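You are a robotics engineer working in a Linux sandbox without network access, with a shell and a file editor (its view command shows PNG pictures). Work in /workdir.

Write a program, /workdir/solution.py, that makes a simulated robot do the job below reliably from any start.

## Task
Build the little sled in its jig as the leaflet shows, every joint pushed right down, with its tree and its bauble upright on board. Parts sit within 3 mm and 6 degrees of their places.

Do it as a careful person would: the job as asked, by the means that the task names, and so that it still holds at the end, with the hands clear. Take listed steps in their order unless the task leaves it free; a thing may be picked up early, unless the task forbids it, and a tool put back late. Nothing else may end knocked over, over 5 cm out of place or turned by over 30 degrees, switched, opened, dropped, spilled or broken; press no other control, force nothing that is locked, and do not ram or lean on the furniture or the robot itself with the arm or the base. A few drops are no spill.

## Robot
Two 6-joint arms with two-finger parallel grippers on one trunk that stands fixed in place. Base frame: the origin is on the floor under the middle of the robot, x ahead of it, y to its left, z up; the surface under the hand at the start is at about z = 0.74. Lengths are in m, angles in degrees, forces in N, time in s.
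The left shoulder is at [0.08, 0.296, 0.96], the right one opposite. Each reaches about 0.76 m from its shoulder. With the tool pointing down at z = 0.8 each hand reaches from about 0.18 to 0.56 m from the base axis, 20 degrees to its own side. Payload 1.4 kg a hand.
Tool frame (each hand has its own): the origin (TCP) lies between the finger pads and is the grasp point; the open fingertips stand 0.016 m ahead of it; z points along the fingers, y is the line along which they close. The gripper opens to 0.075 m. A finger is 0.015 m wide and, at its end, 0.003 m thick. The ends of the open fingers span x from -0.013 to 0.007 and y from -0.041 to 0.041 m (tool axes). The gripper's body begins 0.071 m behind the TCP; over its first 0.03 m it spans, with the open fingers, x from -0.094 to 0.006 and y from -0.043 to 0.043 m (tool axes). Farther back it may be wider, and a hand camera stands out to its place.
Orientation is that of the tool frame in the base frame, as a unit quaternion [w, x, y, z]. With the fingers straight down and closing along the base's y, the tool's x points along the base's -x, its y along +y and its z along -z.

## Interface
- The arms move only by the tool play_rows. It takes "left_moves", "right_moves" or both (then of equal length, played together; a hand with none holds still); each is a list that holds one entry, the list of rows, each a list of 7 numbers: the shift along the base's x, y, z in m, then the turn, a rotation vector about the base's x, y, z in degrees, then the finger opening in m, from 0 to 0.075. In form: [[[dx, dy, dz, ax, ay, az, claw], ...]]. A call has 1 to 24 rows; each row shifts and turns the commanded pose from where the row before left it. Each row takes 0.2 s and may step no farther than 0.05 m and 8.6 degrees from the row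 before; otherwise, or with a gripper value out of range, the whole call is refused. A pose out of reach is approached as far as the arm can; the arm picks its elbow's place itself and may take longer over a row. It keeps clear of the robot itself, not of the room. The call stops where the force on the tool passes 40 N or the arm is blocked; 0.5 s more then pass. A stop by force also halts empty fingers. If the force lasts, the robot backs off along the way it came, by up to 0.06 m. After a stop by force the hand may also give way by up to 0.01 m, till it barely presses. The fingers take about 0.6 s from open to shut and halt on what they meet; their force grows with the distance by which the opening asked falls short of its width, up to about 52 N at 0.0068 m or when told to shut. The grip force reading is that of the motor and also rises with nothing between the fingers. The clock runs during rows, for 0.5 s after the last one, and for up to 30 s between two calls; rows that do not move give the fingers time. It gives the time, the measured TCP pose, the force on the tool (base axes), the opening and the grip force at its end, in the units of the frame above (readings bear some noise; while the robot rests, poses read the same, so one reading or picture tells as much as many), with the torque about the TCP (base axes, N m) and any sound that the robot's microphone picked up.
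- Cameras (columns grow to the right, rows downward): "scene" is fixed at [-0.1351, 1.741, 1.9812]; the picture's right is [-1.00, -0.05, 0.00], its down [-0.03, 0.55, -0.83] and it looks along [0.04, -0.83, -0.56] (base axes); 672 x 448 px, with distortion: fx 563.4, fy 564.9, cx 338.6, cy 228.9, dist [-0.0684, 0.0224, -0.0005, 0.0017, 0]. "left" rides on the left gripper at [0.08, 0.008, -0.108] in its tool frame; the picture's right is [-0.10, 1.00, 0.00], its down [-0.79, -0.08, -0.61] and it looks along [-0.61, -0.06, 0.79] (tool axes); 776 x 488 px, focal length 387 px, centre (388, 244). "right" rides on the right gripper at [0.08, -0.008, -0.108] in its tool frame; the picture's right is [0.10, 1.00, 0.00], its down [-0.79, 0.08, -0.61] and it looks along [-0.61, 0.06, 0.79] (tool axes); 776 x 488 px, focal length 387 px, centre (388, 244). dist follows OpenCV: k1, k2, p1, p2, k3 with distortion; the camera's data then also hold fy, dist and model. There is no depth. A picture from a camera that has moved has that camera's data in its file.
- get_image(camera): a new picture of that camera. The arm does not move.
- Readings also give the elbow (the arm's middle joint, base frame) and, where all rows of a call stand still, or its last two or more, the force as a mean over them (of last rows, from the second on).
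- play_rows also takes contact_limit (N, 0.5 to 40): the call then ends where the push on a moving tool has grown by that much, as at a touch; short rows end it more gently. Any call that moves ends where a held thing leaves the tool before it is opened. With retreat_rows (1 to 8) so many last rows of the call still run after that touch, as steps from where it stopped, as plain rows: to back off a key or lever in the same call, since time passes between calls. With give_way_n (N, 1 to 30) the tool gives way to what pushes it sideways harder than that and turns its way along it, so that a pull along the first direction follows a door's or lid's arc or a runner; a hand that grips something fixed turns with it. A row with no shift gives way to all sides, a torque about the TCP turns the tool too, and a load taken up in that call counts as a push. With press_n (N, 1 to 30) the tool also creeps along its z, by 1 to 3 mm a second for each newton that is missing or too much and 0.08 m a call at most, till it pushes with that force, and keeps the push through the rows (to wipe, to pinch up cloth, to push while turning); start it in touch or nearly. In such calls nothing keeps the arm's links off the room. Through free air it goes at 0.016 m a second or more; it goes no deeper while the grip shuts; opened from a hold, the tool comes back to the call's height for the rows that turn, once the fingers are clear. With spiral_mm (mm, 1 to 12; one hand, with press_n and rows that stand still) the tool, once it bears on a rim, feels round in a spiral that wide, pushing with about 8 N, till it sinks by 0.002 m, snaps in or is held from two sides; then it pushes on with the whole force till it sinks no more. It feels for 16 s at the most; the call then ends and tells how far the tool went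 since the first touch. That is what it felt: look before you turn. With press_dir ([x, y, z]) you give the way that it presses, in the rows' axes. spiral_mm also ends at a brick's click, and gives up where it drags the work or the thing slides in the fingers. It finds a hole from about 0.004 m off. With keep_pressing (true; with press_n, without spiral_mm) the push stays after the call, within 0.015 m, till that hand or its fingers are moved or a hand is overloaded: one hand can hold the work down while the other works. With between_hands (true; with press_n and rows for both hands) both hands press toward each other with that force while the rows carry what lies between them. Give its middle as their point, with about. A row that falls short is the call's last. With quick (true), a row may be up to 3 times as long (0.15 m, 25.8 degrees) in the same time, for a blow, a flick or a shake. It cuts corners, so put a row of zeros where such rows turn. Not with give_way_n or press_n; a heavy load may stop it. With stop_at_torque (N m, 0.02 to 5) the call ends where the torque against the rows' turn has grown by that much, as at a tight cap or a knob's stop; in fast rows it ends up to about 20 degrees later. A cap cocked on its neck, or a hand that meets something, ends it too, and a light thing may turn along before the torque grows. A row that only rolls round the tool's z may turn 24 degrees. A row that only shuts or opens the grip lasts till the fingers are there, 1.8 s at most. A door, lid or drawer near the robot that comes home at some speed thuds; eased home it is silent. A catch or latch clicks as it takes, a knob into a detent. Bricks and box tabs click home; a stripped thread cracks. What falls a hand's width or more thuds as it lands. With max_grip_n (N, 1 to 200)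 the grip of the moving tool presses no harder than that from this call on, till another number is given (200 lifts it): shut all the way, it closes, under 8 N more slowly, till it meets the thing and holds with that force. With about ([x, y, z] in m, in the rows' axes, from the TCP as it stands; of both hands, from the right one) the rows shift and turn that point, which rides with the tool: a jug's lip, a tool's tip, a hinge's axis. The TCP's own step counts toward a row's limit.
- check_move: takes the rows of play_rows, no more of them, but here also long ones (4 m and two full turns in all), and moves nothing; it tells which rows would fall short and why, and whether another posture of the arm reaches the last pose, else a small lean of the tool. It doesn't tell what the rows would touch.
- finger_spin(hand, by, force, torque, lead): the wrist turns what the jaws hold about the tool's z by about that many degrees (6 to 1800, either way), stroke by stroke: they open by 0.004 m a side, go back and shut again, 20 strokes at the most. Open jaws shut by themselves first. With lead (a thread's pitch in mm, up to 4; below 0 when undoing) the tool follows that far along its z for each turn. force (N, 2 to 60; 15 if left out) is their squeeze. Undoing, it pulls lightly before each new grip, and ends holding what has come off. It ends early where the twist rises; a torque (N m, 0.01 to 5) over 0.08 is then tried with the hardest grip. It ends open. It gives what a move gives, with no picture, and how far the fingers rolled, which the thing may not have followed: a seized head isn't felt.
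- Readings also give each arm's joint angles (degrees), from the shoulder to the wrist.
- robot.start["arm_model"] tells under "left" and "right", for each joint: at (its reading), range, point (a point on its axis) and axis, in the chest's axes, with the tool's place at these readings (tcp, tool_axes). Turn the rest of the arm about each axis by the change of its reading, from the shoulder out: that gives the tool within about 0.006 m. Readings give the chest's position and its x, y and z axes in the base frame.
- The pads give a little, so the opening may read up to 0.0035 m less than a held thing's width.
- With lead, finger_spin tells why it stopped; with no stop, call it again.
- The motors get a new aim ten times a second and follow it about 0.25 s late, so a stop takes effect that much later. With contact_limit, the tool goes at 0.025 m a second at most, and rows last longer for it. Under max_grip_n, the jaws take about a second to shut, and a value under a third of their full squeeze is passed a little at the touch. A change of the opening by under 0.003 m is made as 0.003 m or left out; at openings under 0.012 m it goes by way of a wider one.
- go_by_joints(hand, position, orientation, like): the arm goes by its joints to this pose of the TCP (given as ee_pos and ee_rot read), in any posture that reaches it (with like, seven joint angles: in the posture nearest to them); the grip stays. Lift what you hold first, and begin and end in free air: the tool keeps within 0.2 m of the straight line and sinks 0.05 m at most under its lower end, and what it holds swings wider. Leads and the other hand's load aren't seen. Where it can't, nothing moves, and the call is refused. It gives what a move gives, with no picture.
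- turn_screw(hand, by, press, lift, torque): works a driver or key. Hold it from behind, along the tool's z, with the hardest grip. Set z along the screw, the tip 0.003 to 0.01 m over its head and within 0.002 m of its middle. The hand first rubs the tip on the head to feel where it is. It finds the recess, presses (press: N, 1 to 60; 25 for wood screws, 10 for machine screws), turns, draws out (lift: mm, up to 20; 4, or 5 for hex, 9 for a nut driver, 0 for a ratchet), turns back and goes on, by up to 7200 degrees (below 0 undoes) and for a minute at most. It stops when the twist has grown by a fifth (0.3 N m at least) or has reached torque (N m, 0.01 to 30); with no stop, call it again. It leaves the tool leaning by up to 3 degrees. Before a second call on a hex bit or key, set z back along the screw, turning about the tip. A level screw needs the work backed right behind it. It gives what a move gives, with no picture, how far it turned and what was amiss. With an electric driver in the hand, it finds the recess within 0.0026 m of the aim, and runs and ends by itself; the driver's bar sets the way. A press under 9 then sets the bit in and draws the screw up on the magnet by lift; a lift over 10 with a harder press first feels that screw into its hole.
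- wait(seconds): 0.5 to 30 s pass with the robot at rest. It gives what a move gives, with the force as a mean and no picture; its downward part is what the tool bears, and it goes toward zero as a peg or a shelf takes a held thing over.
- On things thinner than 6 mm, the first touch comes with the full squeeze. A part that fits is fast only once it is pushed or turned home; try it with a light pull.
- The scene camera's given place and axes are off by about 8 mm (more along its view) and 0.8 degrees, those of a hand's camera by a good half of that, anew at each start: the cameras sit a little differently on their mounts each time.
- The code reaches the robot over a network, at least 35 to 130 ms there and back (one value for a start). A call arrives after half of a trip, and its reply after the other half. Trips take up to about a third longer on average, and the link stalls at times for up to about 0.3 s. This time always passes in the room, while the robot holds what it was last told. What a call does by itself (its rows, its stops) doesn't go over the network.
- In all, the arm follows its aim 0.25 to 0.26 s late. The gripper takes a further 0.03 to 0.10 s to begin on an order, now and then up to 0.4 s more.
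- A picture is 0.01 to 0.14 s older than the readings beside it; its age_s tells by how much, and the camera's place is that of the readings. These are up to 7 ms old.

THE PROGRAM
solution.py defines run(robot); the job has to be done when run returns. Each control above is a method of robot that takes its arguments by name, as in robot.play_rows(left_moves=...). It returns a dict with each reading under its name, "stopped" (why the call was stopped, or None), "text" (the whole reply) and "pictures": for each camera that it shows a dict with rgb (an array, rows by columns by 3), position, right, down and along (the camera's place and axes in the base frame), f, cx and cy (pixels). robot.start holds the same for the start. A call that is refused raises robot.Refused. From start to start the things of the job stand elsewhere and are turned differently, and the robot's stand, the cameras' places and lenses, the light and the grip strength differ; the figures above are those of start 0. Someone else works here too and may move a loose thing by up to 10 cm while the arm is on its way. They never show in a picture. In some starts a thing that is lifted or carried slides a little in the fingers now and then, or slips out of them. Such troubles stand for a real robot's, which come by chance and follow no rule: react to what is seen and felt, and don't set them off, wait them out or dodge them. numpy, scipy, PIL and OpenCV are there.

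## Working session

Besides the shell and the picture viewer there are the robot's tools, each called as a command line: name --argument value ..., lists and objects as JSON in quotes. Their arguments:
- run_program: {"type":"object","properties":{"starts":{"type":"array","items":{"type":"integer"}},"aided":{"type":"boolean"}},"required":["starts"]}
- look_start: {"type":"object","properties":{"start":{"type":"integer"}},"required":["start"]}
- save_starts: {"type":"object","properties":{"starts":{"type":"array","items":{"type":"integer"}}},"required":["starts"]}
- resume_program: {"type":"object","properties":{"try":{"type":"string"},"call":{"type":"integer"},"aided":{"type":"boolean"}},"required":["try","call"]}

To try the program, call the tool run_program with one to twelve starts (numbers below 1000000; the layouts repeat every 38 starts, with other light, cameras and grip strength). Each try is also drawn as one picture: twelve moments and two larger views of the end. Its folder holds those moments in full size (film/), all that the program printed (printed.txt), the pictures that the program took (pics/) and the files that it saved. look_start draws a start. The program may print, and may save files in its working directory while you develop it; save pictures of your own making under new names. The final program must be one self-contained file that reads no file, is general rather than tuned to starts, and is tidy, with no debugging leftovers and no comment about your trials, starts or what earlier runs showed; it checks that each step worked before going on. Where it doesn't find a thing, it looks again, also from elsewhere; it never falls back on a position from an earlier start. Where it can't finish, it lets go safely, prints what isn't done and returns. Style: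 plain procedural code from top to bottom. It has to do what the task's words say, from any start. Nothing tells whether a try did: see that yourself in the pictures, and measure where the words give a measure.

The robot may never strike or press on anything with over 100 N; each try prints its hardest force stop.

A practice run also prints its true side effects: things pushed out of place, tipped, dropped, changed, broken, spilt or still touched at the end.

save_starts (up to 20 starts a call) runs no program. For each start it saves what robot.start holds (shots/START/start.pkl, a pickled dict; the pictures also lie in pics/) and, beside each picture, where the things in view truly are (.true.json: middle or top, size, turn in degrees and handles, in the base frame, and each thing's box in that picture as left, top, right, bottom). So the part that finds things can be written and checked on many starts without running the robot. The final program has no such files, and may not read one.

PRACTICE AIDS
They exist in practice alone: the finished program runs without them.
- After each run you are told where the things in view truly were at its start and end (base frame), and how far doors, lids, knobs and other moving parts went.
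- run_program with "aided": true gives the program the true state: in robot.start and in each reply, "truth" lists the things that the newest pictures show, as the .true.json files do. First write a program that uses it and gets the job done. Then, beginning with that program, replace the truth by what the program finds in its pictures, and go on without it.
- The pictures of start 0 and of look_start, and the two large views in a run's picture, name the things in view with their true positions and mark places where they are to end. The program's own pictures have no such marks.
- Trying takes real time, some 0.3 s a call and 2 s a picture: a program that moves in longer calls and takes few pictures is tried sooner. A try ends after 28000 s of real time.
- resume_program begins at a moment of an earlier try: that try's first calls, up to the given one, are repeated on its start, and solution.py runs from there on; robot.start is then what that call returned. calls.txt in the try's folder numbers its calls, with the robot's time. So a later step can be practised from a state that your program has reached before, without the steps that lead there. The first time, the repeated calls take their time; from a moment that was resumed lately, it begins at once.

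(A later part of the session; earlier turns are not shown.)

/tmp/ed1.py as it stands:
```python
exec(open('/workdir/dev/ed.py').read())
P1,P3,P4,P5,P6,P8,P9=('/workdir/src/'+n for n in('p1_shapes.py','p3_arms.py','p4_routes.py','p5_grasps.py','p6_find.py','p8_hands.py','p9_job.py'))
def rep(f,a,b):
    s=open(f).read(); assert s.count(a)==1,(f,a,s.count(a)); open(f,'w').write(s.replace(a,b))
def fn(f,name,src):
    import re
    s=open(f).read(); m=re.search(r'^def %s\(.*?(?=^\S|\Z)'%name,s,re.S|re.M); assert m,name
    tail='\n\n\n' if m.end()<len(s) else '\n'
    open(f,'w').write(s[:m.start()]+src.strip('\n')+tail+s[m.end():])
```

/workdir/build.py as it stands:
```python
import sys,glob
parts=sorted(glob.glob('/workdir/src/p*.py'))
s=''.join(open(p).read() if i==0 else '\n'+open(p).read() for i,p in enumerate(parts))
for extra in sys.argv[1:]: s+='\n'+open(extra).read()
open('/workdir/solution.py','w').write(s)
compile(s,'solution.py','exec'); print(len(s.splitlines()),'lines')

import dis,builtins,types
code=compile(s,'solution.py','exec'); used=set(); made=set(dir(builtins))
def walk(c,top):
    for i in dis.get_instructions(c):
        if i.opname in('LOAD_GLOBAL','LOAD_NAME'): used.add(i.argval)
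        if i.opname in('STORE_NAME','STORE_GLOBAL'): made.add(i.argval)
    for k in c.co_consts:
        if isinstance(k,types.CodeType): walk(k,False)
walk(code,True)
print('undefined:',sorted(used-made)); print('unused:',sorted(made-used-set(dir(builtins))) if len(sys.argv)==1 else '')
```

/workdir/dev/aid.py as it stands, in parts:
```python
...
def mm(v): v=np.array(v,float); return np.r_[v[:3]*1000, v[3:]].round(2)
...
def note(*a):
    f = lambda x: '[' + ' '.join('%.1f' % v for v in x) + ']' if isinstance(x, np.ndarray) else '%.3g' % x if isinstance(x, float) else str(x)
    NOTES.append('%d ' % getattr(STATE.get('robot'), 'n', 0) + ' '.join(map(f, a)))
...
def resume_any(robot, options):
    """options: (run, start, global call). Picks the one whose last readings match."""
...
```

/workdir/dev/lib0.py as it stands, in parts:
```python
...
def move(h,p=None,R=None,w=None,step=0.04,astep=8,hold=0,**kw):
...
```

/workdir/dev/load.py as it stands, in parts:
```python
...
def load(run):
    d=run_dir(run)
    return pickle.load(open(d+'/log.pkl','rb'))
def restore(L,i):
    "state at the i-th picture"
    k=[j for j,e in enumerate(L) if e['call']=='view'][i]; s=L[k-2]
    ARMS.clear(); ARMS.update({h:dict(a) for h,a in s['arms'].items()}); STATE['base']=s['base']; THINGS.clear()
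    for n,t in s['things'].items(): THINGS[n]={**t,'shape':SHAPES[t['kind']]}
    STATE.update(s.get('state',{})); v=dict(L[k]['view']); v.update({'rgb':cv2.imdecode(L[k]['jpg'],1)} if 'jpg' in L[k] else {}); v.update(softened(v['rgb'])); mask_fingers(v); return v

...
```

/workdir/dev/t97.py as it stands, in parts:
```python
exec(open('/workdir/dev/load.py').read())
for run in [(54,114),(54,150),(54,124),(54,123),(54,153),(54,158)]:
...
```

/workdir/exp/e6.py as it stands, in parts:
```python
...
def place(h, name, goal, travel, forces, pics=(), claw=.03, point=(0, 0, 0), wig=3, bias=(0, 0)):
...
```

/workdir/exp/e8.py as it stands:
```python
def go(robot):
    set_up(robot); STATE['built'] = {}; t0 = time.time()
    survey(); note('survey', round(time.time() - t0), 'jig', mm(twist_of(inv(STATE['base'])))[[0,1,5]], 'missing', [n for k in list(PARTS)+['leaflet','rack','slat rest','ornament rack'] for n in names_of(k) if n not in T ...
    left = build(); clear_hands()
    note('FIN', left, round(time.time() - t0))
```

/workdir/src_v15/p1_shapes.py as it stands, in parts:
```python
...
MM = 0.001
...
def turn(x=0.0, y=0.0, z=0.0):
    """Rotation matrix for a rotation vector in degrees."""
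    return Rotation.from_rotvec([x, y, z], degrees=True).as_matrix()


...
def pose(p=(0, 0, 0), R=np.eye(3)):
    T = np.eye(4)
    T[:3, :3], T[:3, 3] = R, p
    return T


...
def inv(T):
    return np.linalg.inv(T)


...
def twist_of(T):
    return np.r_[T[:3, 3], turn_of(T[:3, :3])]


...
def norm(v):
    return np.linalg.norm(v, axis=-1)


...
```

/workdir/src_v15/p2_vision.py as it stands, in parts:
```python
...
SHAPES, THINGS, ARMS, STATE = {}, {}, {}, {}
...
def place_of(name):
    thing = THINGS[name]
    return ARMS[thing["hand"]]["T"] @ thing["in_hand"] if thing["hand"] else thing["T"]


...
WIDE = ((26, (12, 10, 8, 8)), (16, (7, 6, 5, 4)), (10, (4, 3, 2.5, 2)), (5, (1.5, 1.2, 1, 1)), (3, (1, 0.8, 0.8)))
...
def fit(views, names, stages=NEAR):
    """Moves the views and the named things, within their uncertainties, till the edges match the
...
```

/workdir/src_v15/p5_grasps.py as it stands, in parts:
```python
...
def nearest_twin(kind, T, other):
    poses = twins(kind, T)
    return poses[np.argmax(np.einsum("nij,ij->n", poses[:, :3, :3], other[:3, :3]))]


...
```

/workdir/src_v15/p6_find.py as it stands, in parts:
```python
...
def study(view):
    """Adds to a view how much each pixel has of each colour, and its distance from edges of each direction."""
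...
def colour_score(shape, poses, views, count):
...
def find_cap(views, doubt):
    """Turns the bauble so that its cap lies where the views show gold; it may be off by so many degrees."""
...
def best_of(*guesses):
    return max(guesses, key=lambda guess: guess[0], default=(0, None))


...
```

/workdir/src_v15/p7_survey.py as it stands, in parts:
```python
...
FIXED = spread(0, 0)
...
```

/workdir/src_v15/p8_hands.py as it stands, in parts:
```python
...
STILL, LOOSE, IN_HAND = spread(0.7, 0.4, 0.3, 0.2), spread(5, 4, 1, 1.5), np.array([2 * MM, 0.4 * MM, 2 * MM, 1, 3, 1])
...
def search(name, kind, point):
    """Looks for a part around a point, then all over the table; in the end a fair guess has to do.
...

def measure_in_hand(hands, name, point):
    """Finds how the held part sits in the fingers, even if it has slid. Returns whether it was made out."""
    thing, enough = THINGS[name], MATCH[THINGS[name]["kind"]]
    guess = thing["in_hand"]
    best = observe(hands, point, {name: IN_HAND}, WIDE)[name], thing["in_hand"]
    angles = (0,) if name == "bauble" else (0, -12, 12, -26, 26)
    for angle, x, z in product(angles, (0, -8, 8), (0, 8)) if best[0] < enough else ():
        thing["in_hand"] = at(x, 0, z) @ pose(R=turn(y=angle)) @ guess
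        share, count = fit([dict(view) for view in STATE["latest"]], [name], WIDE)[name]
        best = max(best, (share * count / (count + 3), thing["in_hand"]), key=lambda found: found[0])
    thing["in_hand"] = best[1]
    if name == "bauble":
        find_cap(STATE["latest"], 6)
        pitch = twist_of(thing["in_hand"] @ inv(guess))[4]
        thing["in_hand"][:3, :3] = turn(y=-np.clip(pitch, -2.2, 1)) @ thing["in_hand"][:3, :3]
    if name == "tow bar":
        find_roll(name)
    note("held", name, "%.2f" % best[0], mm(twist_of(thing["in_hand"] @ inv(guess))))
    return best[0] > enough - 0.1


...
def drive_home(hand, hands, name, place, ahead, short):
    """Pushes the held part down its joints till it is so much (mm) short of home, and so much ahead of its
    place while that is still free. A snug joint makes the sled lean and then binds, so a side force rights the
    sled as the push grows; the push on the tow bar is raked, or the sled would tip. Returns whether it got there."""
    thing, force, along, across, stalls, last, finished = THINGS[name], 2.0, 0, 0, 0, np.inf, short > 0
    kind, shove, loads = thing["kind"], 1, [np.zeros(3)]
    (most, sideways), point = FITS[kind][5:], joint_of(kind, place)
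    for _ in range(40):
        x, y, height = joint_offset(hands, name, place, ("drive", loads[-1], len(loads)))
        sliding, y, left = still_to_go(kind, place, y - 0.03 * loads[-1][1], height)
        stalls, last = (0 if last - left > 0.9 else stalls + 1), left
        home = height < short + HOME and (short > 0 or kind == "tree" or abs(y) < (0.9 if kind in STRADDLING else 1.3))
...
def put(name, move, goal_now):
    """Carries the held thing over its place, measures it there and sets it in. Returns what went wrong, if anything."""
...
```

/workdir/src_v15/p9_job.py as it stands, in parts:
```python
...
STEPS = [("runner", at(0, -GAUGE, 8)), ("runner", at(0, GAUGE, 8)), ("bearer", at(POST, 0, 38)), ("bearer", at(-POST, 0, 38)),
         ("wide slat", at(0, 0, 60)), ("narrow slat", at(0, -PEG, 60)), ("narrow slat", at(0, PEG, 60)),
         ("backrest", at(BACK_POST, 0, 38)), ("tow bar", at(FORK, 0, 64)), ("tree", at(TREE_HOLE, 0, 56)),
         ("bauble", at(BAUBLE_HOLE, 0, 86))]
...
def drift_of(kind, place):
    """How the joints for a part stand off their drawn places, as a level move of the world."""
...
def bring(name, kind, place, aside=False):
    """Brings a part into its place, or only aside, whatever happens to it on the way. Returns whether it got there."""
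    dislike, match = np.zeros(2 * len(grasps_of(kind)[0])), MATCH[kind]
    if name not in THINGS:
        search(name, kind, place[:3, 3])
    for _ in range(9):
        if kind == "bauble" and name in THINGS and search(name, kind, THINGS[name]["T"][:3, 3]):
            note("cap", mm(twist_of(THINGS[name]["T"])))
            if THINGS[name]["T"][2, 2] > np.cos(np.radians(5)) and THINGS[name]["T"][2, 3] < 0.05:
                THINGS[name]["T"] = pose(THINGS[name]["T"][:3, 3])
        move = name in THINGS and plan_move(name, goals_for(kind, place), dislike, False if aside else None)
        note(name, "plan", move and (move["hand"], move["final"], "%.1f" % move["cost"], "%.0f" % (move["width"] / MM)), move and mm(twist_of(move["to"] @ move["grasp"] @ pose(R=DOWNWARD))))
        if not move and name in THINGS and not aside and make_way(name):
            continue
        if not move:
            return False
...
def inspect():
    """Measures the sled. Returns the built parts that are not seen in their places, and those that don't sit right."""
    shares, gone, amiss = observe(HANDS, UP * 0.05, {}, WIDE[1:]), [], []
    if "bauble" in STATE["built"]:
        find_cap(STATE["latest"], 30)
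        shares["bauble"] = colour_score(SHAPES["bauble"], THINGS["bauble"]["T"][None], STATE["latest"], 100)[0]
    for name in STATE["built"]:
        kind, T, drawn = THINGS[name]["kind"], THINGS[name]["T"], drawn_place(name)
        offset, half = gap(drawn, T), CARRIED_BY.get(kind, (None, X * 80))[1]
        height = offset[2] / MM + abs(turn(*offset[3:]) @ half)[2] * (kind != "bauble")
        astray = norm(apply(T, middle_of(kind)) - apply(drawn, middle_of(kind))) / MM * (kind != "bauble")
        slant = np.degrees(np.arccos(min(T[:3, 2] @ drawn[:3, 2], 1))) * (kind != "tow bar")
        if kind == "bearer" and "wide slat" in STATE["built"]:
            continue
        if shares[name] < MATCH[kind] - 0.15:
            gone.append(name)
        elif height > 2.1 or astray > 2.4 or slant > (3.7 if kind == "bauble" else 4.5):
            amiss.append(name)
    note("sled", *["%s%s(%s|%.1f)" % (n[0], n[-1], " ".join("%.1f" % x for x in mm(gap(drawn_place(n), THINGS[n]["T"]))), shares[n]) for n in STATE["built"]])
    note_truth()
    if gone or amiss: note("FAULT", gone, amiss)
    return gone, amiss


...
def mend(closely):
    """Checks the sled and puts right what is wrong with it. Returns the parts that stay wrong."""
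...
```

```bash
cd /workdir && cat > /tmp/b2.py <<'E'
exec(open('/workdir/dev/load.py').read())
import re,os
R=[]
for f in sorted(glob.glob('runs/05[45]_*/notes.txt')+glob.glob('runs/063_*/notes.txt')):
    if '171' in f: continue
    N=open(f).read().split('\n'); L=pickle.load(open(os.path.dirname(f)+'/log.pkl','rb'))
    idx=[j for j,e in enumerate(L) if e['call']=='view']; num=[L[j-1]['n'] for j in idx]
    for i,l in enumerate(N):
        if ' sled ' in l and 'be(' in l and 'be(' in N[i+1]:
            n=int(l.split()[0]); true=float(re.search(r'be\(([^|]*)\|([^)]*)\)',N[i+1])[2])
            k=num.index(n); views=[restore(L,j) for j in range(k-3,k+1)]
            for v in views: v['joints']=None
            def est(vs):
                THINGS['bauble'].update(T=pose(STATE['built']['bauble'][:3,3]),hand=None)
                find_cap(vs,30); return twist_of(THINGS['bauble']['T'])[3:5]
            for pair in (views[:2],views[2:]):
                names=[x for x in THINGS if x in STATE['built'] or x=='jig']
                for x in names: THINGS[x]['sd']=FIXED
                fit(pair,names,WIDE[1:])
            a,b,c=est(views[2:]),est(views[:2]),est(views)
            R.append((true,norm(a),norm(b),norm(c),norm(a+b)/2)); print(f[9:17],num[k-3:k+1],true,a.round(1),b.round(1),c.round(1))
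R=np.array(R); print('mean',(R[:,1:]-R[:,:1]).mean(0).round(2),'rms',np.sqrt(((R[:,1:]-R[:,:1])**2).mean(0)).round(2))
E
python3 /tmp/b2.py
```

```text
start114 [969, 970, 977, 978] 3.0 [ 0.1 -2.1] [-1.4  0.1] [ 0.1 -2.1]
start123 [862, 863, 870, 871] 3.0 [-0.6 -3.2] [45.6 35.5] [-2.9 -4. ]
start124 [915, 916, 922, 923] 3.0 [ 2.8 -2.5] [ 5.8 -7.7] [ 3.4 -2.3]
start124 [963, 964, 970, 971] 2.0 [1.7 0.2] [-0.2 -2.9] [ 0.5 -1.3]
start150 [1091, 1092, 1098, 1099] 1.0 [ 0.2 -1. ] [-1.  -1.2] [ 0.2 -1. ]
start153 [777, 778, 784, 785] 5.0 [3.5 1.2] [ 4.7 -2. ] [3.5 1.2]
start158 [787, 788, 794, 795] 2.0 [4.8 3.6] [ 1.7 -3.3] [2.5 2. ]
start158 [844, 845, 851, 852] 2.0 [0.3 2.5] [-1.4  0.1] [-0.5  1.3]
start167 [759, 760, 768, 769] 3.0 [-4.8  1.8] [-2.5 -3. ] [-2.4  0.6]
start168 [890, 891, 899, 900] 7.0 [ 1.9 -5.5] [ 1.4 -8.9] [ 1.9 -6.6]
start168 [945, 946, 952, 953] 5.0 [2.3 6.6] [-0.7  3.6] [-0.2  3.9]
start169 [815, 816, 823, 824] 3.0 [-2.5  1.4] [-2.  -0.8] [-2.5  1.4]
start170 [772, 773, 780, 781] 1.0 [1.2 2.3] [ 1.8 -2.7] [1.2 2.3]
start172 [953, 954, 962, 963] 5.0 [-3.   2.1] [-2.  -0.8] [-3.   2.1]
start173 [940, 941, 949, 950] 4.0 [ 1.8 -2.7] [ 2.7 -7.9] [ 3.8 -5.4]
start174 [1065, 1066, 1074, 1075] 2.0 [3.5 1.2] [ 1.7 -3.3] [ 2.4 -0.4]
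start175 [837, 838, 844, 845] 1.0 [2.5 0.5] [-0.1 -0.9] [0.9 1.4]
start176 [947, 948, 956, 957] 0.0 [0.5 0.3] [ 0.7 -2.6] [0.5 0.3]
start177 [887, 888, 894, 895] 0.0 [1.9 0. ] [ 3.3 -3.5] [ 2.6 -1. ]
start178 [1054, 1055, 1061, 1062] 4.0 [-0.2 -4.5] [8.4 6. ] [ 6.2 -4.2]
start178 [1107, 1108, 1114, 1115] 6.0 [-1.6  6.8] [0.2 7.3] [-0.6  6.5]
start178 [1176, 1177, 1183, 1184] 8.0 [-3.8 -3.7] [-4.2 -3.7] [-4.2 -3.7]
start178 [1218, 1219, 1225, 1226] 2.0 [-0.2  3.9] [ 2.6 -1. ] [2.9 1.5]
start179 [731, 732, 739, 740] 0.0 [1.7 0.2] [ 4. -4.] [ 0.8 -0.9]
start180 [721, 722, 729, 730] 2.0 [-0.1  0.5] [-0.5 -2.7] [-0.9 -0.3]
start181 [812, 813, 819, 820] 1.0 [0.9 1.4] [ 2.6 -1. ] [ 3.4 -0.5]
start182 [1126, 1127, 1133, 1134] 6.0 [-2.3 -4.9] [-2.3 -4.9] [-2.3 -4.9]
start182 [1176, 1177, 1183, 1184] 4.0 [1.7 5.9] [3.1 4.3] [1.4 5.9]
mean [0.5  3.24 0.47 1.24] rms [ 1.53 10.71  1.52  4.91]
```

```bash
cd /workdir && awk '$1>=195 && $1<=256' runs/063_start178/notes.txt | grep -v " sled \| true " | cut -c1-120 | head -30;  awk '$1>=850 && $1<=1003' runs/063_start178/notes.txt | grep -v " sled \| true \| over " | cut -c1-120 | head -40
```

```text
195    drive [2.7 9.1 -14.6] 1 [-0.8 0.5 0.3] [0.3 1.8 0.2] [-0.6 -0.0 -0.6] [-0.6 -0.0 -0.1] 0.86 
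198    drive [3.2 8.6 -22.0] 1 [-0.8 0.4 0.3] [0.2 1.6 0.3] [-0.5 -0.0 -0.5] [-0.6 -0.0 -0.1] 0.85 
206 bearer 2 plan ('left', True, '2.1', '8') [-52.5 0.0 67.0 -0.0 -0.0 -90.0]
209 pick bearer 2 0.57 [-0.6 -0.1 0.3 0.1 0.8 0.0] [0.9 -4.9 40.9 -0.7 -0.9 -0.6]
209 TROUBLE moved
215 guess bearer 2 1.16
215 SEARCH [0.6 -0.1 0.4 -1.4 -0.1 -179.9]
215 bearer 2 plan ('left', True, '2.1', '8') [-52.5 0.0 67.0 -0.0 -0.0 -90.0]
218 pick bearer 2 0.61 [-1.1 -0.2 0.3 -0.2 0.6 -0.1] [0.7 0.3 43.7 0.4 -0.6 0.0]
220 pick bearer 2 0.68 [-1.1 -0.3 0.3 -0.2 0.7 0.0] [1.5 0.2 21.1 0.1 -0.4 -0.1]
223 pick bearer 2 0.71 [-1.1 0.1 0.3 -0.2 0.9 -0.1] [0.0 -0.2 -1.2 -0.2 -0.2 0.1]
224 width 0.007 59.3 [0.6 -0.1 -1.1 -0.2 -0.3 0.2]
227 TROUBLE no way
233 guess bearer 2 1.06
233 SEARCH [8.7 -6.3 -83.6 -2.5 -2.4 -178.5]
233 bearer 2 plan ('left', True, '2.5', '8') [-52.5 3.6 66.5 -11.8 -11.8 -89.4]
236 pick bearer 2 0.51 [-1.4 0.2 1.0 -1.3 0.2 -1.0] [3.3 -1.9 47.2 1.5 -0.3 0.5]
236 TROUBLE moved
242 guess bearer 2 1.09
242 SEARCH [-0.5 -0.0 0.3 -0.9 4.1 179.8]
242 bearer 2 plan ('left', True, '2.5', '8') [-52.5 3.6 66.5 -11.8 -11.8 -89.4]
245 pick bearer 2 0.64 [-1.0 -0.3 1.1 -1.1 0.1 -0.9] [1.6 -2.2 43.8 1.2 -0.3 0.4]
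247 pick bearer 2 0.64 [-0.9 -0.6 1.5 -1.3 0.1 -1.0] [-0.2 1.7 20.9 0.6 -0.3 0.6]
252 pick bearer 2 0.72 [-0.7 -0.9 1.7 -1.5 -0.0 -1.0] [0.5 0.3 -1.0 -0.1 0.4 0.3]
253 width 0.007 58.9 [0.4 0.2 -0.8 -0.1 0.4 0.3]
851 down [2.3 -2.0 13.8 -0.4 -0.9 0.1] 3
864 guess bauble 2.13
864 cap [58.5 -151.2 34.4 67.5 49.9 -15.9]
864 bauble plan ('right', True, '10.0', '45') [20.0 -12.1 93.0 46.7 -46.7 80.9]
868 pick bauble 0.89 [-1.7 0.7 0.2 0.0 -0.0 0.0] [-12.2 -11.4 44.8 0.4 0.0 0.3]
870 pick bauble 0.82 [-2.1 0.5 0.3 0.0 -0.0 0.0] [-4.3 -3.6 19.3 0.2 0.1 -0.2]
873 pick bauble 0.80 [-2.1 0.6 0.3 0.0 -0.0 0.0] [0.0 -0.8 1.5 -0.2 -0.1 -0.2]
874 width 0.0442 8.8 [0.6 -0.1 -1.9 -0.2 -0.2 -0.1]
881 held bauble 0.74 [-3.4 -0.7 0.1 -2.1 20.7 3.6]
881 TROUBLE badly held
885 held bauble 0.69 [-0.9 0.7 1.4 1.8 2.4 -11.5]
926 down [-2.5 -1.3 2.4 0.2 -0.6 0.1] 5
940 guess bauble 1.56
940 cap [57.3 -152.8 34.9 -82.1 -66.3 5.4]
940 bauble plan ('right', True, '13.7', '45') [22.7 -15.2 90.1 64.3 -54.0 83.8]
945 pick bauble 0.92 [-0.4 0.9 0.1 -0.0 -0.0 -0.0] [-10.8 -13.7 42.2 0.3 0.1 -0.4]
948 pick bauble 0.90 [-0.3 0.9 0.2 -0.0 -0.0 -0.0] [-4.0 -6.7 13.4 -0.4 0.0 -0.0]
960 pick bauble 0.82 [-0.5 0.9 0.3 -0.0 -0.0 -0.0] [0.4 -0.4 12.3 -0.5 -0.5 -0.1]
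971 TROUBLE blocked
979 guess bauble 1.59
979 cap [57.7 -152.6 34.9 -76.5 -74.6 -1.7]
979 bauble plan ('left', False, '15.3', '45') [55.3 -151.4 41.6 -7.6 -8.2 42.0]
982 pick bauble 0.65 [-0.6 0.2 0.1 0.0 -0.0 0.0] [-1.3 -2.9 50.6 -0.1 -0.4 -0.1]
985 pick bauble 0.56 [-0.5 0.4 0.2 0.0 -0.0 0.0] [1.0 -0.5 21.4 -0.1 0.0 0.1]
991 pick bauble 0.66 [-1.2 0.9 0.4 0.0 -0.0 0.0] [1.6 0.1 1.8 -0.2 -0.3 0.2]
993 width 0.0442 11.2 [-1.1 1.1 -2.0 -0.1 0.1 0.1]
999 held bauble 0.77 [-1.2 -0.2 -0.3 -1.3 5.8 -5.0]
```

```bash
cd /workdir && cat > /tmp/e.py <<'E'
exec(open('/tmp/ed1.py').read())
rep(P8,'''def measure_in_hand(hands, name, point):''','''def find_lean(upright):
    """Finds by its outline and its yarn whether the held tree has tipped onto one finger.
    Returns how well its edges match, and its pose in the hand."""
    thing, views, found = THINGS["tree"], STATE["latest"], []
    own = [{**study(view), "free": np.ones_like(view["free"])} for view in views if view["hand"] == thing["hand"]]
    for lean, likely in ((0, 1), (-8, 0.8), (8, 0.8)):
        thing.update(in_hand=pose(R=turn(x=lean)) @ upright, sd=IN_HAND * (1, 1, 1, 3, 1, 1))
        share = fit([dict(view) for view in views], ["tree"], WIDE)["tree"][0]
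        yarn = colour_score(thing["shape"], (own[0]["T"] @ thing["in_hand"])[None], own, 200)[0]
        found.append((likely * share * (yarn + 0.02), share, thing["in_hand"]))
    thing["sd"] = IN_HAND
    return best_of(*found)[1:]


def measure_in_hand(hands, name, point):''')
rep(P8,'''    angles = (0,) if name == "bauble" else (0, -12, 12, -26, 26)
''','''    if name == "tree":
        best = find_lean(guess)
        note("lean", "%.2f" % best[0], mm(twist_of(best[1] @ inv(guess))))
        guess = pose(R=turn(x=twist_of(best[1] @ inv(guess))[3])) @ guess
    angles = (0,) if name == "bauble" else (0, -12, 12, -26, 26)
''')
rep(P9,'''        if kind == "bauble" and name in THINGS and search(name, kind, THINGS[name]["T"][:3, 3]):
''','''        astray = name in THINGS and norm(THINGS[name]["T"][:3, 3] - place[:3, 3]) > 5 * MM
        if kind == "bauble" and astray and search(name, kind, THINGS[name]["T"][:3, 3]):
''')
rep(P9,'''        elif height > 2.1 or astray''','''        elif height > (1.4 if kind == "tow bar" else 2.1) or astray''')
rep(P8,'''sled as the push grows; the push on the tow bar is raked, or the sled would tip. Returns whether it got there."""''','''sled as the push grows. The push on the tow bar is raked, or the sled would tip; the tree is pecked straight
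    down, or it would tip in the fingers. Returns whether it got there."""''')
rep(P8,'''        pitch = twist_of(thing["in_hand"] @ inv(guess))[4]
''','''        pitch = twist_of(thing["in_hand"] @ inv(guess))[4]  # along the line of sight, a small turn is only noise
''')
E
python3 /tmp/e.py && python3 build.py dev/aid.py exp/e8.py && cat exp/e31.py
```

```text
2496 lines
undefined: []
unused: 
def go(robot):
    resume_any(robot, [(55,168,885),(55,172,949),(54,153,773)])
    hand=THINGS['bauble']['hand']; name='bauble'; place=dict(STEPS)['bauble']
    goal=drift_of(name,place)@nearest_twin(name,place,place_of(name)); grip=goal@inv(THINGS[name]['in_hand'])
    nestle(hand,grip,apply(goal,middle_of(name))); note('nestled',mm(gap(grip,ARMS[hand]['T'])))
    leave(hand,HANDS,name); STATE['built'][name]=place
    look_over_sled(); inspect(); note('FIN')
```

```bash
cd /workdir && cat > exp/e32.py <<'E'
def go(robot):
    resume_any(robot, [(63,182,723),(63,178,1113),(63,176,954)])
    if THINGS['tree']['hand']:
        name='tree'; place=dict(STEPS)[name]; move={'hand':THINGS[name]['hand'],'final':True,'to':nearest_twin(name,place,place_of(name))}
        note('put',put(name,move,lambda: drift_of(name,place)@move['to'])); STATE['built'][name]=place; inspect()
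    else: note('mend',mend(True))
    note('FIN')
E
python3 build.py dev/aid.py exp/e32.py; for s in "182 723" "178 1113" "176 954"; do set -- $s; sed -n "$(( $2 - 1 )),$(( $2 + 2 ))p" runs/063_start$1/calls.txt | cut -c1-90; echo; done
```

```text
2498 lines
undefined: []
unused: 
722 753.1 s play_rows
723 755.7 s play_rows
724 755.7 s get_image
725 755.9 s get_image

1112 1341.5 s play_rows
1113 1343.4 s play_rows
1114 1343.5 s get_image
1115 1343.6 s get_image

953 984.2 s play_rows
954 989.8 s play_rows
955 990.6 s play_rows
956 990.7 s get_image
```

```bash
cd /workdir && sed -i 's/(63,176,954)/(63,176,955)/' exp/e32.py && python3 build.py dev/aid.py exp/e32.py
```

```text
2498 lines
undefined: []
unused: 
```

resume_program --try "runs/063_start182" --call 723 --aided true

```text
start 182: the program ran to its end; ended at 776 s after 9 calls; force stops 0; side effects: sledge tree is still touched; picture: runs/064_start182/film.png
truly, at the start (base frame, m): sled runner middle [0.416, 0.246, 0.778], turned -88.0 degrees; sled runner middle [0.417, 0.201, 0.778], turned -88.0 degrees; cross bearer middle [0.338, 0.326, 0.76], turned -88.0 degrees; cross bearer middle [0.257, 0.071, 0.756], turned 88.0 degrees; backrest middle [0.488, 0.33, 0.784], turned -88.0 degrees; narrow slat middle [0.312, -0.091, 0.756], turned -108.0 degrees; narrow slat middle [0.275, -0.205, 0.756], turned -108.0 degrees; wide slat middle [0.293, -0.148, 0.756], turned -108.0 degrees; tow bar middle [0.554, -0.126, 0.748], turned -97.0 degrees; small bauble middle [0.632, -0.162, 0.758], turned 23.0 degrees; mini yarn tree middle [0.513, -0.23, 0.777], turned 32.0 degrees; green mailer left front ear middle [0.255, -0.463, 0.741], turned to -0.0 degrees (shut 90.0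, open 0.0); green mailer left outer wall middle [0.325, -0.445, 0.741], turned to -0.0 degrees (shut 90.0, open 0.0); green mailer left wall top middle [0.325, -0.41, 0.741], turned to -0.0 degrees (shut 90.0, open 0.0); green mailer left inner wall middle [0.325, -0.376, 0.741], turned to -0.0 degrees (shut 90.0, open 0.0); green mailer left back ear middle [0.395, -0.463, 0.741], turned to 0.0 degrees (shut 90.0, open 0.0)
truly, at the end (base frame, m): sled runner middle [0.407, 0.12, 0.782], turned -90.0 degrees; sled runner middle [0.407, 0.04, 0.782], turned -90.0 degrees; cross bearer middle [0.367, 0.08, 0.794], turned 90.0 degrees; cross bearer middle [0.472, 0.08, 0.794], turned 90.0 degrees; backrest middle [0.509, 0.079, 0.819], turned -90.0 degrees; narrow slat middle [0.42, 0.038, 0.803], turned -90.0 degrees; narrow slat middle [0.42, 0.122, 0.804], turned 90.0 degrees; wide slat middle [0.42, 0.08, 0.804], turned -90.0 degrees; tow bar middle [0.305, 0.08, 0.804], turned -90.0 degrees; small bauble middle [0.632, -0.162, 0.758], turned 23.0 degrees; mini yarn tree middle [0.353, -0.035, 0.96], turned 168.0 degrees; slat rest middle [0.293, -0.148, 0.746], turned -108.0 degrees; ornament rack middle [0.472, -0.12, 0.748], turned -90.0 degrees; slotted rack middle [0.424, 0.287, 0.745], turned -88.0 degrees; leaflet middle [0.713, 0.073, 0.873], turned -91.0 degrees; green mailer left inner wall middle [0.325, -0.376, 0.741], turned to -0.0 degrees (shut 90.0, open 0.0)
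truly, parts that move: green mailer left front ear turns from 90 (shut) to 0 (open) degrees: -0 at the start, -0 to -0 on the way, -0 at the end; green mailer left outer wall turns from 90 (shut) to 0 (open) degrees: -0 at the start, -0 to -0 on the way, -0 at the end; green mailer left wall top turns from 90 (shut) to 0 (open) degrees: -0 at the start, -0 to -0 on the way, -0 at the end; green mailer left inner wall turns from 90 (shut) to 0 (open) degrees: -0 at the start, -0 to -0 on the way, -0 at the end; green mailer left back ear turns from 90 (shut) to 0 (open) degrees: 0 at the start, 0 to 0 on the way, 0 at the end; green mailer left lid wing turns from 90 (shut) to 0 (open) degrees: 0 at the start, 0 to 0 on the way, 0 at the end
resumed (63, 182) 723 miss 0.0004
```

resume_program --try "runs/063_start178" --call 1113 --aided true

```text
start 178: the program ran to its end; ended at 1351 s after 7 calls; force stops 0; side effects: none; picture: runs/065_start178/film.png
truly, at the start (base frame, m): sled runner middle [0.416, 0.327, 0.778], turned -83.0 degrees; sled runner middle [0.422, 0.282, 0.778], turned -83.0 degrees; cross bearer middle [0.332, 0.399, 0.76], turned -83.0 degrees; cross bearer middle [0.602, 0.285, 0.756], turned 90.0 degrees; backrest middle [0.481, 0.417, 0.784], turned -83.0 degrees; narrow slat middle [0.332, 0.055, 0.756], turned -85.0 degrees; narrow slat middle [0.342, -0.064, 0.756], turned -85.0 degrees; wide slat middle [0.337, -0.004, 0.756], turned -85.0 degrees; tow bar middle [0.616, -0.062, 0.748], turned -90.0 degrees; small bauble middle [0.596, 0.094, 0.757], turned -19.0 degrees; mini yarn tree middle [0.552, -0.118, 0.777], turned -44.0 degrees; slat rest middle [0.337, -0.004, 0.746], turned -85.0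 degrees; clear dome middle [0.387, 0.68, 0.777], turned -90.0 degrees; slotted rack middle [0.422, 0.368, 0.745], turned -83.0 degrees; ornament rack middle [0.519, -0.007, 0.748], turned -105.0 degrees; green mailer left inner wall middle [0.375, -0.276, 0.741], turned to -0.0 degrees (shut 90.0, open 0.0)
truly, at the end (base frame, m): sled runner middle [0.457, 0.22, 0.782], turned -90.0 degrees; sled runner middle [0.457, 0.14, 0.782], turned -90.0 degrees; cross bearer middle [0.417, 0.18, 0.794], turned 90.0 degrees; cross bearer middle [0.522, 0.18, 0.794], turned 90.0 degrees; backrest middle [0.559, 0.18, 0.818], turned -90.0 degrees; narrow slat middle [0.47, 0.139, 0.803], turned -90.0 degrees; narrow slat middle [0.47, 0.223, 0.803], turned -90.0 degrees; wide slat middle [0.47, 0.181, 0.803], turned -90.0 degrees; tow bar middle [0.354, 0.179, 0.804], turned -91.0 degrees; small bauble middle [0.491, 0.181, 0.835], turned -88.0 degrees; mini yarn tree middle [0.442, 0.18, 0.834], turned -48.0 degrees; ornament rack middle [0.517, -0.007, 0.748], turned -104.0 degrees; slat rest middle [0.337, -0.004, 0.746], turned -85.0 degrees; slotted rack middle [0.422, 0.367, 0.745], turned -83.0 degrees; leaflet middle [0.749, 0.137, 0.873], turned -94.0 degrees; green mailer left inner wall middle [0.375, -0.276, 0.741], turned to -0.0 degrees (shut 90.0, open 0.0)
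truly, parts that move: green mailer left inner wall turns from 90 (shut) to 0 (open) degrees: -0 at the start, -0 to -0 on the way, -0 at the end; green mailer front wall turns from 90 (shut) to 0 (open) degrees: -0 at the start, -0 to -0 on the way, -0 at the end; green mailer left front ear turns from 90 (shut) to 0 (open) degrees: -0 at the start, -0 to -0 on the way, -0 at the end; green mailer left outer wall turns from 90 (shut) to 0 (open) degrees: -0 at the start, -0 to -0 on the way, -0 at the end; green mailer left wall top turns from 90 (shut) to 0 (open) degrees: -0 at the start, -0 to -0 on the way, -0 at the end; green mailer left back ear turns from 90 (shut) to 0 (open) degrees: 0 at the start, 0 to 0 on the way, 0 at the end; green mailer left lid wing turns from 90 (shut) to 0 (open) degrees: 0 at the start, 0 to 0 on the way, 0 at the end
resumed (63, 178) 1113 miss 0.0004
```

resume_program --try "runs/063_start176" --call 955 --aided true

```text
start 176: the program ran to its end; ended at 1069 s after 40 calls; force stops 0; side effects: none; picture: runs/066_start176/film.png
truly, at the start (base frame, m): sled runner middle [0.47, 0.247, 0.778], turned -91.0 degrees; sled runner middle [0.469, 0.202, 0.778], turned -91.0 degrees; cross bearer middle [0.286, 0.205, 0.756], turned 55.0 degrees; cross bearer middle [0.288, 0.31, 0.756], turned 33.0 degrees; backrest middle [0.547, 0.327, 0.784], turned -91.0 degrees; narrow slat middle [0.356, -0.089, 0.756], turned -88.0 degrees; narrow slat middle [0.361, -0.209, 0.756], turned -88.0 degrees; wide slat middle [0.359, -0.149, 0.756], turned -88.0 degrees; tow bar middle [0.602, 0.097, 0.748], turned 87.0 degrees; small bauble middle [0.611, -0.02, 0.772], turned 104.0 degrees; mini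 yarn tree middle [0.655, -0.197, 0.777], turned -66.0 degrees; green mailer left front ear middle [0.305, -0.463, 0.741], turned to -0.0 degrees (shut 90.0, open 0.0); green mailer left wall top middle [0.375, -0.41, 0.741], turned to -0.0 degrees (shut 90.0, open 0.0); green mailer left outer wall middle [0.375, -0.445, 0.741], turned to -0.0 degrees (shut 90.0, open 0.0); green mailer left inner wall middle [0.375, -0.376, 0.741], turned to -0.0 degrees (shut 90.0, open 0.0); green mailer front wall middle [0.303, -0.58, 0.741], turned to -0.0 degrees (shut 90.0, open 0.0)
truly, at the end (base frame, m): sled runner middle [0.457, 0.12, 0.782], turned -90.0 degrees; sled runner middle [0.457, 0.04, 0.782], turned -90.0 degrees; cross bearer middle [0.522, 0.08, 0.794], turned -90.0 degrees; cross bearer middle [0.418, 0.08, 0.794], turned -90.0 degrees; backrest middle [0.559, 0.079, 0.818], turned -90.0 degrees; narrow slat middle [0.47, 0.038, 0.803], turned -90.0 degrees; narrow slat middle [0.47, 0.122, 0.803], turned -90.0 degrees; wide slat middle [0.47, 0.08, 0.803], turned -90.0 degrees; tow bar middle [0.355, 0.08, 0.805], turned -90.0 degrees; small bauble middle [0.49, 0.08, 0.835], turned 95.0 degrees; mini yarn tree middle [0.442, 0.08, 0.834], turned -53.0 degrees; ornament rack middle [0.522, -0.12, 0.748], turned -90.0 degrees; slat rest middle [0.359, -0.149, 0.746], turned -88.0 degrees; slotted rack middle [0.481, 0.286, 0.745], turned -91.0 degrees; leaflet middle [0.781, 0.08, 0.873], turned -90.0 degrees; green mailer left inner wall middle [0.375, -0.376, 0.741], turned to -0.0 degrees (shut 90.0, open 0.0)
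truly, parts that move: green mailer left front ear turns from 90 (shut) to 0 (open) degrees: -0 at the start, -0 to -0 on the way, -0 at the end; green mailer left wall top turns from 90 (shut) to 0 (open) degrees: -0 at the start, -0 to -0 on the way, -0 at the end; green mailer left outer wall turns from 90 (shut) to 0 (open) degrees: -0 at the start, -0 to -0 on the way, -0 at the end; green mailer left inner wall turns from 90 (shut) to 0 (open) degrees: -0 at the start, -0 to -0 on the way, -0 at the end; green mailer front wall turns from 90 (shut) to 0 (open) degrees: -0 at the start, -0 to -0 on the way, -0 at the end; green mailer left back ear turns from 90 (shut) to 0 (open) degrees: 0 at the start, 0 to 0 on the way, 0 at the end; green mailer left lid wing turns from 90 (shut) to 0 (open) degrees: 0 at the start, 0 to 0 on the way, 0 at the end
resumed (63, 176) 955 miss 0.0006
```

```bash
cd /workdir && for d in 064_start182 065_start178 066_start176; do echo == $d; sed -E 's/ sled .*(tr\()/ sled \1/; s/ true .*(tr\()/ true \1/' runs/$d/notes.txt | cut -c1-150 | grep -v " pick "; done; cat src/p4_routes.py | sed -n 95,153p
```

```text
== 064_start182
732 sled tr(-0.2 -0.0 -0.9 -0.5 0.0 0.4|0.9)
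732 true tr(0.5 0.0 0.0|0)
732 mend []
732 FIN
== 065_start178
1120 sled tr(-0.5 -0.5 -0.5 0.1 -0.1 -0.1|0.8) te(0.0 0.4 0.2 -0.1 -0.5 0.0|0.8) n2(0.3 0.5 0.3 0.1 -0.3 -0.2|0.9)
1120 true tr(-0.5 -1.0 0.0|1) be(1.0 1.0 -0.5|6) te(-0.0 -0.0 0.5|0)
1120 mend []
1120 FIN
== 066_start176
962 sled tr(-0.1 1.0 0.7 -1.8 0.1 0.6|0.9) te(-0.3 -0.1 0.0 0.4 -0.5 0.0|0.7) be(-0.7 0.0 0.1 2.2 3.2 0.0|0.4)
962 true tr(-0.5 1.0 2.0|2) be(-0.0 0.0 -0.5|0) te(-0.0 0.0 0.5|0)
962 FAULT [] ['tow bar', 'bauble']
962 tow bar again ('left', '0.9')
974 width 0.0128 51 [-0.1 0.3 -0.5 -0.1 -0.1 0.1]
977    drive [0.0 0.0 0.0] 1 [-0.2 -0.3 -0.6] [-4.1 1.0 0.5] [0.5 -2.7 -1.4] [-0.6 0.2 0.2] [0.0 -0.1 -0.1] 0.59 
980    drive [3.6 0.2 -5.6] 1 [0.6 -1.6 -1.0] [-0.8 0.3 -0.2] [0.2 -1.1 -0.1] [-0.5 -0.3 0.7] [-0.3 -0.2 -0.2] 0.68 
983    drive [4.9 2.6 -7.6] 1 [0.6 -1.1 -0.9] [-0.6 0.3 -0.0] [0.2 -0.9 -0.1] [-0.5 -0.5 0.4] [-0.5 -0.1 -0.1] 0.71 
995 sled tr(0.1 0.2 0.1 -1.0 0.2 0.4|0.9)
995 true tr(0.5 0.0 1.0|1) be(-0.0 0.0 -0.5|0) te(-0.0 0.0 0.5|0)
995 mend []
995 FIN
    for _ in range(25):
        way = ways[dice.integers(2, 5)]
        via = (start + end) / 2 + dice.normal(0, 12, 6) + (0, -25, 10, 0, 0, 0)
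        ways.append(way[:1] + [via.clip(LIMITS[:, 0] + 5, LIMITS[:, 1] - 5)] + way[1:])
    for caution, some in ((1, ways[:5]), (0.7, ways), (0.35, ways[:12])):
        for way in some:
            if path_is_clear(hand, [start, *way, end], others, caution):
                return [*way, end]
    return None


def parking_pose(hand):
    side = 1 if hand == "left" else -1
    return STATE["base"] @ pose((0.3, 0.42 * side, 1.0), turn(z=25 * side) @ turn(y=-10) @ DOWNWARD)


def draw_back(hand):
    """Moves a hand that has come too near the other arm straight away from it, if there is room."""
    mine, others = arm_balls(hand), arm_balls(other_than(hand))
    nearness = np.exp(-(cdist(mine[:, :3], others[:, :3]) - mine[:, 3:] - others[:, 3]) / 0.015)
    way = unit(nearness.sum(1) @ mine[:, :3] - nearness.sum(0) @ others[:, :3])
    T = shifted(ARMS[hand]["T"], 0.04 * unit(np.r_[way[:2], max(way[2], 0)]))
    if clearance(moved_balls(T, hand_balls(hand))) > 0.005:
        glide(hand, T)


def travel(hand, T, may_park=True):
    """Brings the hand to T through free air; the other hand makes room if need be."""
    arm, other = ARMS[hand], other_than(hand)
    for _ in range(3):
        if arm["adrift"]:
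            resync(hand)
        way = route(hand, T, arm_balls(other))
        stopped = swing_through(hand, way) if way else "no way"
        if not stopped or arm["holds"] and not holding(hand):
            return not stopped
        if way or not may_park: note("travel", hand, stopped)
        if arm["adrift"]:
            resync(hand)
            draw_back(hand)
        if may_park:
            may_park = False
            travel(other, parking_pose(other), False)
        elif not way:
            break
    return False


# ---------------------------------------------------------------- places to look from

DOWNWARD = np.diag([-1.0, 1, -1])


def viewpoint(hand, target, bearing, dip, distance):
    """The grip's pose from which its camera has the target in the free half of its picture."""
    sight = turn(z=bearing) @ turn(y=dip)[:, 0]
    R = turn(z=bearing) @ turn(y=dip - 71.4) @ DOWNWARD
    return pose(target - sight * distance - R @ ARMS[hand]["camera"][:3, 3], R)
```

```bash
cd /workdir && cat > exp/e32.py <<'E'
def go(robot):
    resume_any(robot, [(63,182,725),(63,178,1115)])
    if THINGS['tree']['hand']:
        name='tree'; place=dict(STEPS)[name]; move={'hand':THINGS[name]['hand'],'final':True,'to':nearest_twin(name,place,place_of(name))}
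        note('put',put(name,move,lambda: drift_of(name,place)@move['to'])); STATE['built'][name]=place; inspect()
    else: note('mend',mend(True))
    note('FIN')
E
python3 build.py dev/aid.py exp/e32.py
```

```text
2498 lines
undefined: []
unused: 
```

resume_program --try "runs/063_start182" --call 725 --aided true

```text
start 182: the program ran to its end; ended at 796 s after 43 calls; force stops 0; side effects: sledge tree is still touched; picture: runs/067_start182/film.png
truly, at the start (base frame, m): sled runner middle [0.416, 0.246, 0.778], turned -88.0 degrees; sled runner middle [0.417, 0.201, 0.778], turned -88.0 degrees; cross bearer middle [0.338, 0.326, 0.76], turned -88.0 degrees; cross bearer middle [0.257, 0.071, 0.756], turned 88.0 degrees; backrest middle [0.488, 0.33, 0.784], turned -88.0 degrees; narrow slat middle [0.312, -0.091, 0.756], turned -108.0 degrees; narrow slat middle [0.275, -0.205, 0.756], turned -108.0 degrees; wide slat middle [0.293, -0.148, 0.756], turned -108.0 degrees; tow bar middle [0.554, -0.126, 0.748], turned -97.0 degrees; small bauble middle [0.632, -0.162, 0.758], turned 23.0 degrees; mini yarn tree middle [0.513, -0.23, 0.777], turned 32.0 degrees; green mailer left front ear middle [0.255, -0.463, 0.741], turned to -0.0 degrees (shut 90.0, open 0.0); green mailer left outer wall middle [0.325, -0.445, 0.741], turned to -0.0 degrees (shut 90.0, open 0.0); green mailer left wall top middle [0.325, -0.41, 0.741], turned to -0.0 degrees (shut 90.0, open 0.0); green mailer left inner wall middle [0.325, -0.376, 0.741], turned to -0.0 degrees (shut 90.0, open 0.0); green mailer left back ear middle [0.395, -0.463, 0.741], turned to 0.0 degrees (shut 90.0, open 0.0)
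truly, at the end (base frame, m): sled runner middle [0.407, 0.12, 0.782], turned -90.0 degrees; sled runner middle [0.407, 0.04, 0.782], turned -90.0 degrees; cross bearer middle [0.367, 0.08, 0.794], turned 90.0 degrees; cross bearer middle [0.472, 0.08, 0.794], turned 90.0 degrees; backrest middle [0.509, 0.079, 0.818], turned -90.0 degrees; narrow slat middle [0.42, 0.038, 0.803], turned -90.0 degrees; narrow slat middle [0.42, 0.122, 0.804], turned 90.0 degrees; wide slat middle [0.42, 0.079, 0.803], turned -90.0 degrees; tow bar middle [0.305, 0.08, 0.804], turned -90.0 degrees; small bauble middle [0.632, -0.162, 0.758], turned 23.0 degrees; mini yarn tree middle [0.391, 0.075, 0.887], turned -98.0 degrees; slotted rack middle [0.424, 0.287, 0.745], turned -88.0 degrees; ornament rack middle [0.472, -0.12, 0.748], turned -90.0 degrees; slat rest middle [0.293, -0.148, 0.746], turned -108.0 degrees; leaflet middle [0.713, 0.073, 0.873], turned -91.0 degrees; clear dome middle [0.337, 0.58, 0.777], turned -90.0 degrees
truly, parts that move: green mailer left front ear turns from 90 (shut) to 0 (open) degrees: -0 at the start, -0 to -0 on the way, -0 at the end; green mailer left outer wall turns from 90 (shut) to 0 (open) degrees: -0 at the start, -0 to -0 on the way, -0 at the end; green mailer left wall top turns from 90 (shut) to 0 (open) degrees: -0 at the start, -0 to -0 on the way, -0 at the end; green mailer left inner wall turns from 90 (shut) to 0 (open) degrees: -0 at the start, -0 to -0 on the way, -0 at the end; green mailer left back ear turns from 90 (shut) to 0 (open) degrees: 0 at the start, 0 to 0 on the way, 0 at the end
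resumed (63, 182) 725 miss 0.0004
```

resume_program --try "runs/063_start178" --call 1115 --aided true

```text
start 178: the program ran to its end; ended at 1417 s after 52 calls; force stops 0; side effects: none; picture: runs/068_start178/film.png
truly, at the start (base frame, m): sled runner middle [0.416, 0.327, 0.778], turned -83.0 degrees; sled runner middle [0.422, 0.282, 0.778], turned -83.0 degrees; cross bearer middle [0.332, 0.399, 0.76], turned -83.0 degrees; cross bearer middle [0.602, 0.285, 0.756], turned 90.0 degrees; backrest middle [0.481, 0.417, 0.784], turned -83.0 degrees; narrow slat middle [0.332, 0.055, 0.756], turned -85.0 degrees; narrow slat middle [0.342, -0.064, 0.756], turned -85.0 degrees; wide slat middle [0.337, -0.004, 0.756], turned -85.0 degrees; tow bar middle [0.616, -0.062, 0.748], turned -90.0 degrees; small bauble middle [0.596, 0.094, 0.757], turned -19.0 degrees; mini yarn tree middle [0.552, -0.118, 0.777], turned -44.0 degrees; slat rest middle [0.337, -0.004, 0.746], turned -85.0 degrees; clear dome middle [0.387, 0.68, 0.777], turned -90.0 degrees; slotted rack middle [0.422, 0.368, 0.745], turned -83.0 degrees; ornament rack middle [0.519, -0.007, 0.748], turned -105.0 degrees; green mailer left inner wall middle [0.375, -0.276, 0.741], turned to -0.0 degrees (shut 90.0, open 0.0)
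truly, at the end (base frame, m): sled runner middle [0.457, 0.22, 0.782], turned -90.0 degrees; sled runner middle [0.457, 0.14, 0.782], turned -90.0 degrees; cross bearer middle [0.418, 0.18, 0.794], turned 90.0 degrees; cross bearer middle [0.523, 0.18, 0.794], turned 90.0 degrees; backrest middle [0.559, 0.18, 0.818], turned -90.0 degrees; narrow slat middle [0.47, 0.139, 0.803], turned -90.0 degrees; narrow slat middle [0.47, 0.223, 0.803], turned -90.0 degrees; wide slat middle [0.47, 0.181, 0.803], turned -90.0 degrees; tow bar middle [0.354, 0.179, 0.804], turned -91.0 degrees; small bauble middle [0.49, 0.181, 0.835], turned -108.0 degrees; mini yarn tree middle [0.442, 0.18, 0.834], turned -48.0 degrees; ornament rack middle [0.517, -0.007, 0.748], turned -104.0 degrees; slat rest middle [0.337, -0.004, 0.746], turned -85.0 degrees; slotted rack middle [0.422, 0.367, 0.745], turned -83.0 degrees; leaflet middle [0.749, 0.137, 0.873], turned -94.0 degrees; green mailer left inner wall middle [0.375, -0.276, 0.741], turned to -0.0 degrees (shut 90.0, open 0.0)
truly, parts that move: green mailer left inner wall turns from 90 (shut) to 0 (open) degrees: -0 at the start, -0 to -0 on the way, -0 at the end; green mailer front wall turns from 90 (shut) to 0 (open) degrees: -0 at the start, -0 to -0 on the way, -0 at the end; green mailer left front ear turns from 90 (shut) to 0 (open) degrees: -0 at the start, -0 to -0 on the way, -0 at the end; green mailer left outer wall turns from 90 (shut) to 0 (open) degrees: -0 at the start, -0 to -0 on the way, -0 at the end
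resumed (63, 178) 1115 miss 0.0005
```

```bash
cd /workdir && for d in 067_start182 068_start178; do echo == $d; sed -E 's/ sled .*(tr\()/ sled \1/; s/ true .*(tr\()/ true \1/' runs/$d/notes.txt | cut -c1-130 | grep -v " pick "; done
```

```text
== 067_start182
730 lean 0.47 [1.3 0.4 -0.4 5.5 2.2 -0.1]
730 held tree 0.47 [1.3 0.4 -0.4 0.0 2.2 -0.0]
739 over tree 0.42 miss [1.2 3.2 -6.6 0.7 -0.3 0.1]
747 over tree 0.39 miss [0.0 -0.9 -6.5 -0.1 0.2 -0.1]
750 down [0.0 -0.3 11.1 -0.1 0.2 -0.1] 3
752    feel [0.0 0.0 1.5] [0.1 -1.2 11.0] [-0.4 -0.0 -0.2] [0.8 -0.7 -0.3] [0.4 -0.4 0.2] [-0.1 0.1 0.2] 0.41 
755    feel [0.0 0.0 1.5] [-0.8 1.9 12.8] [0.1 -0.8 0.3] [0.9 -0.7 -0.3] [0.5 -0.2 0.4] [-0.1 0.2 0.2] 0.44 
758    feel [0.2 -0.5 2.7] [-1.2 -2.8 11.0] [-0.9 -0.0 0.2] [0.9 -0.8 -0.4] [0.4 -0.3 0.2] [-0.0 -0.0 0.1] 0.41 
761    feel [0.4 0.5 3.9] [3.9 6.2 10.9] [0.7 -1.5 0.6] [0.9 -0.7 -0.4] [0.5 0.0 0.4] [-0.1 0.1 0.2] 0.36 
766 put not in
768 sled tr(-0.0 -0.3 -0.0 -0.2 -0.2 0.1|0.9) te(1.0 -3.0 0.0 0.0 0.0 0.0|0.5)
768 true tr(0.5 0.0 0.0|0)
768 FAULT [] ['tree']
768 FIN
== 068_start178
1122 sled tr(-0.4 -0.5 -0.5 0.1 0.0 -0.1|0.8) te(0.2 0.3 0.2 -0.1 -0.8 -0.0|0.8) n2(0.4 0.4 0.3 0.1 -0.3 -0.2|0.9) be(0.3 0.9 0.1 
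1122 true tr(-0.5 -1.0 0.0|1) be(1.0 1.0 -0.5|6) te(-0.0 -0.0 0.5|0)
1122 FAULT [] ['bauble']
1122 bauble plan ('left', True, '1.1', '45') [19.0 0.4 91.9 -1.8 -9.9 -19.9]
1133 width 0.0438 11.2 [-0.2 0.2 -1.6 -0.1 -0.3 0.0]
1139 held bauble 0.85 [-0.9 -0.1 -0.2 -0.3 -0.0 0.1]
1144 over bauble 0.46 miss [-1.3 -1.0 -0.7 0.1 -0.2 -0.2]
1147 over bauble 0.47 miss [0.1 -1.2 -0.3 0.1 -0.2 -0.3]
1150 over bauble 0.51 miss [-0.0 -0.0 -1.3 0.1 -0.3 0.1]
1154 down [0.6 -0.2 1.0 -0.4 -0.7 0.0] 4
1167 sled tr(-0.2 -0.3 -0.4 0.1 0.0 -0.0|0.8) te(0.4 0.6 0.0 0.2 -0.3 -0.0|0.7) n2(0.6 0.5 0.3 -0.0 -0.3 -0.2|0.9) be(0.7 0.7 0.1 
1167 true tr(-0.5 -1.0 0.0|1) be(-0.0 1.0 -0.5|1) te(-0.0 -0.0 0.5|0)
1167 mend []
1167 FIN
```

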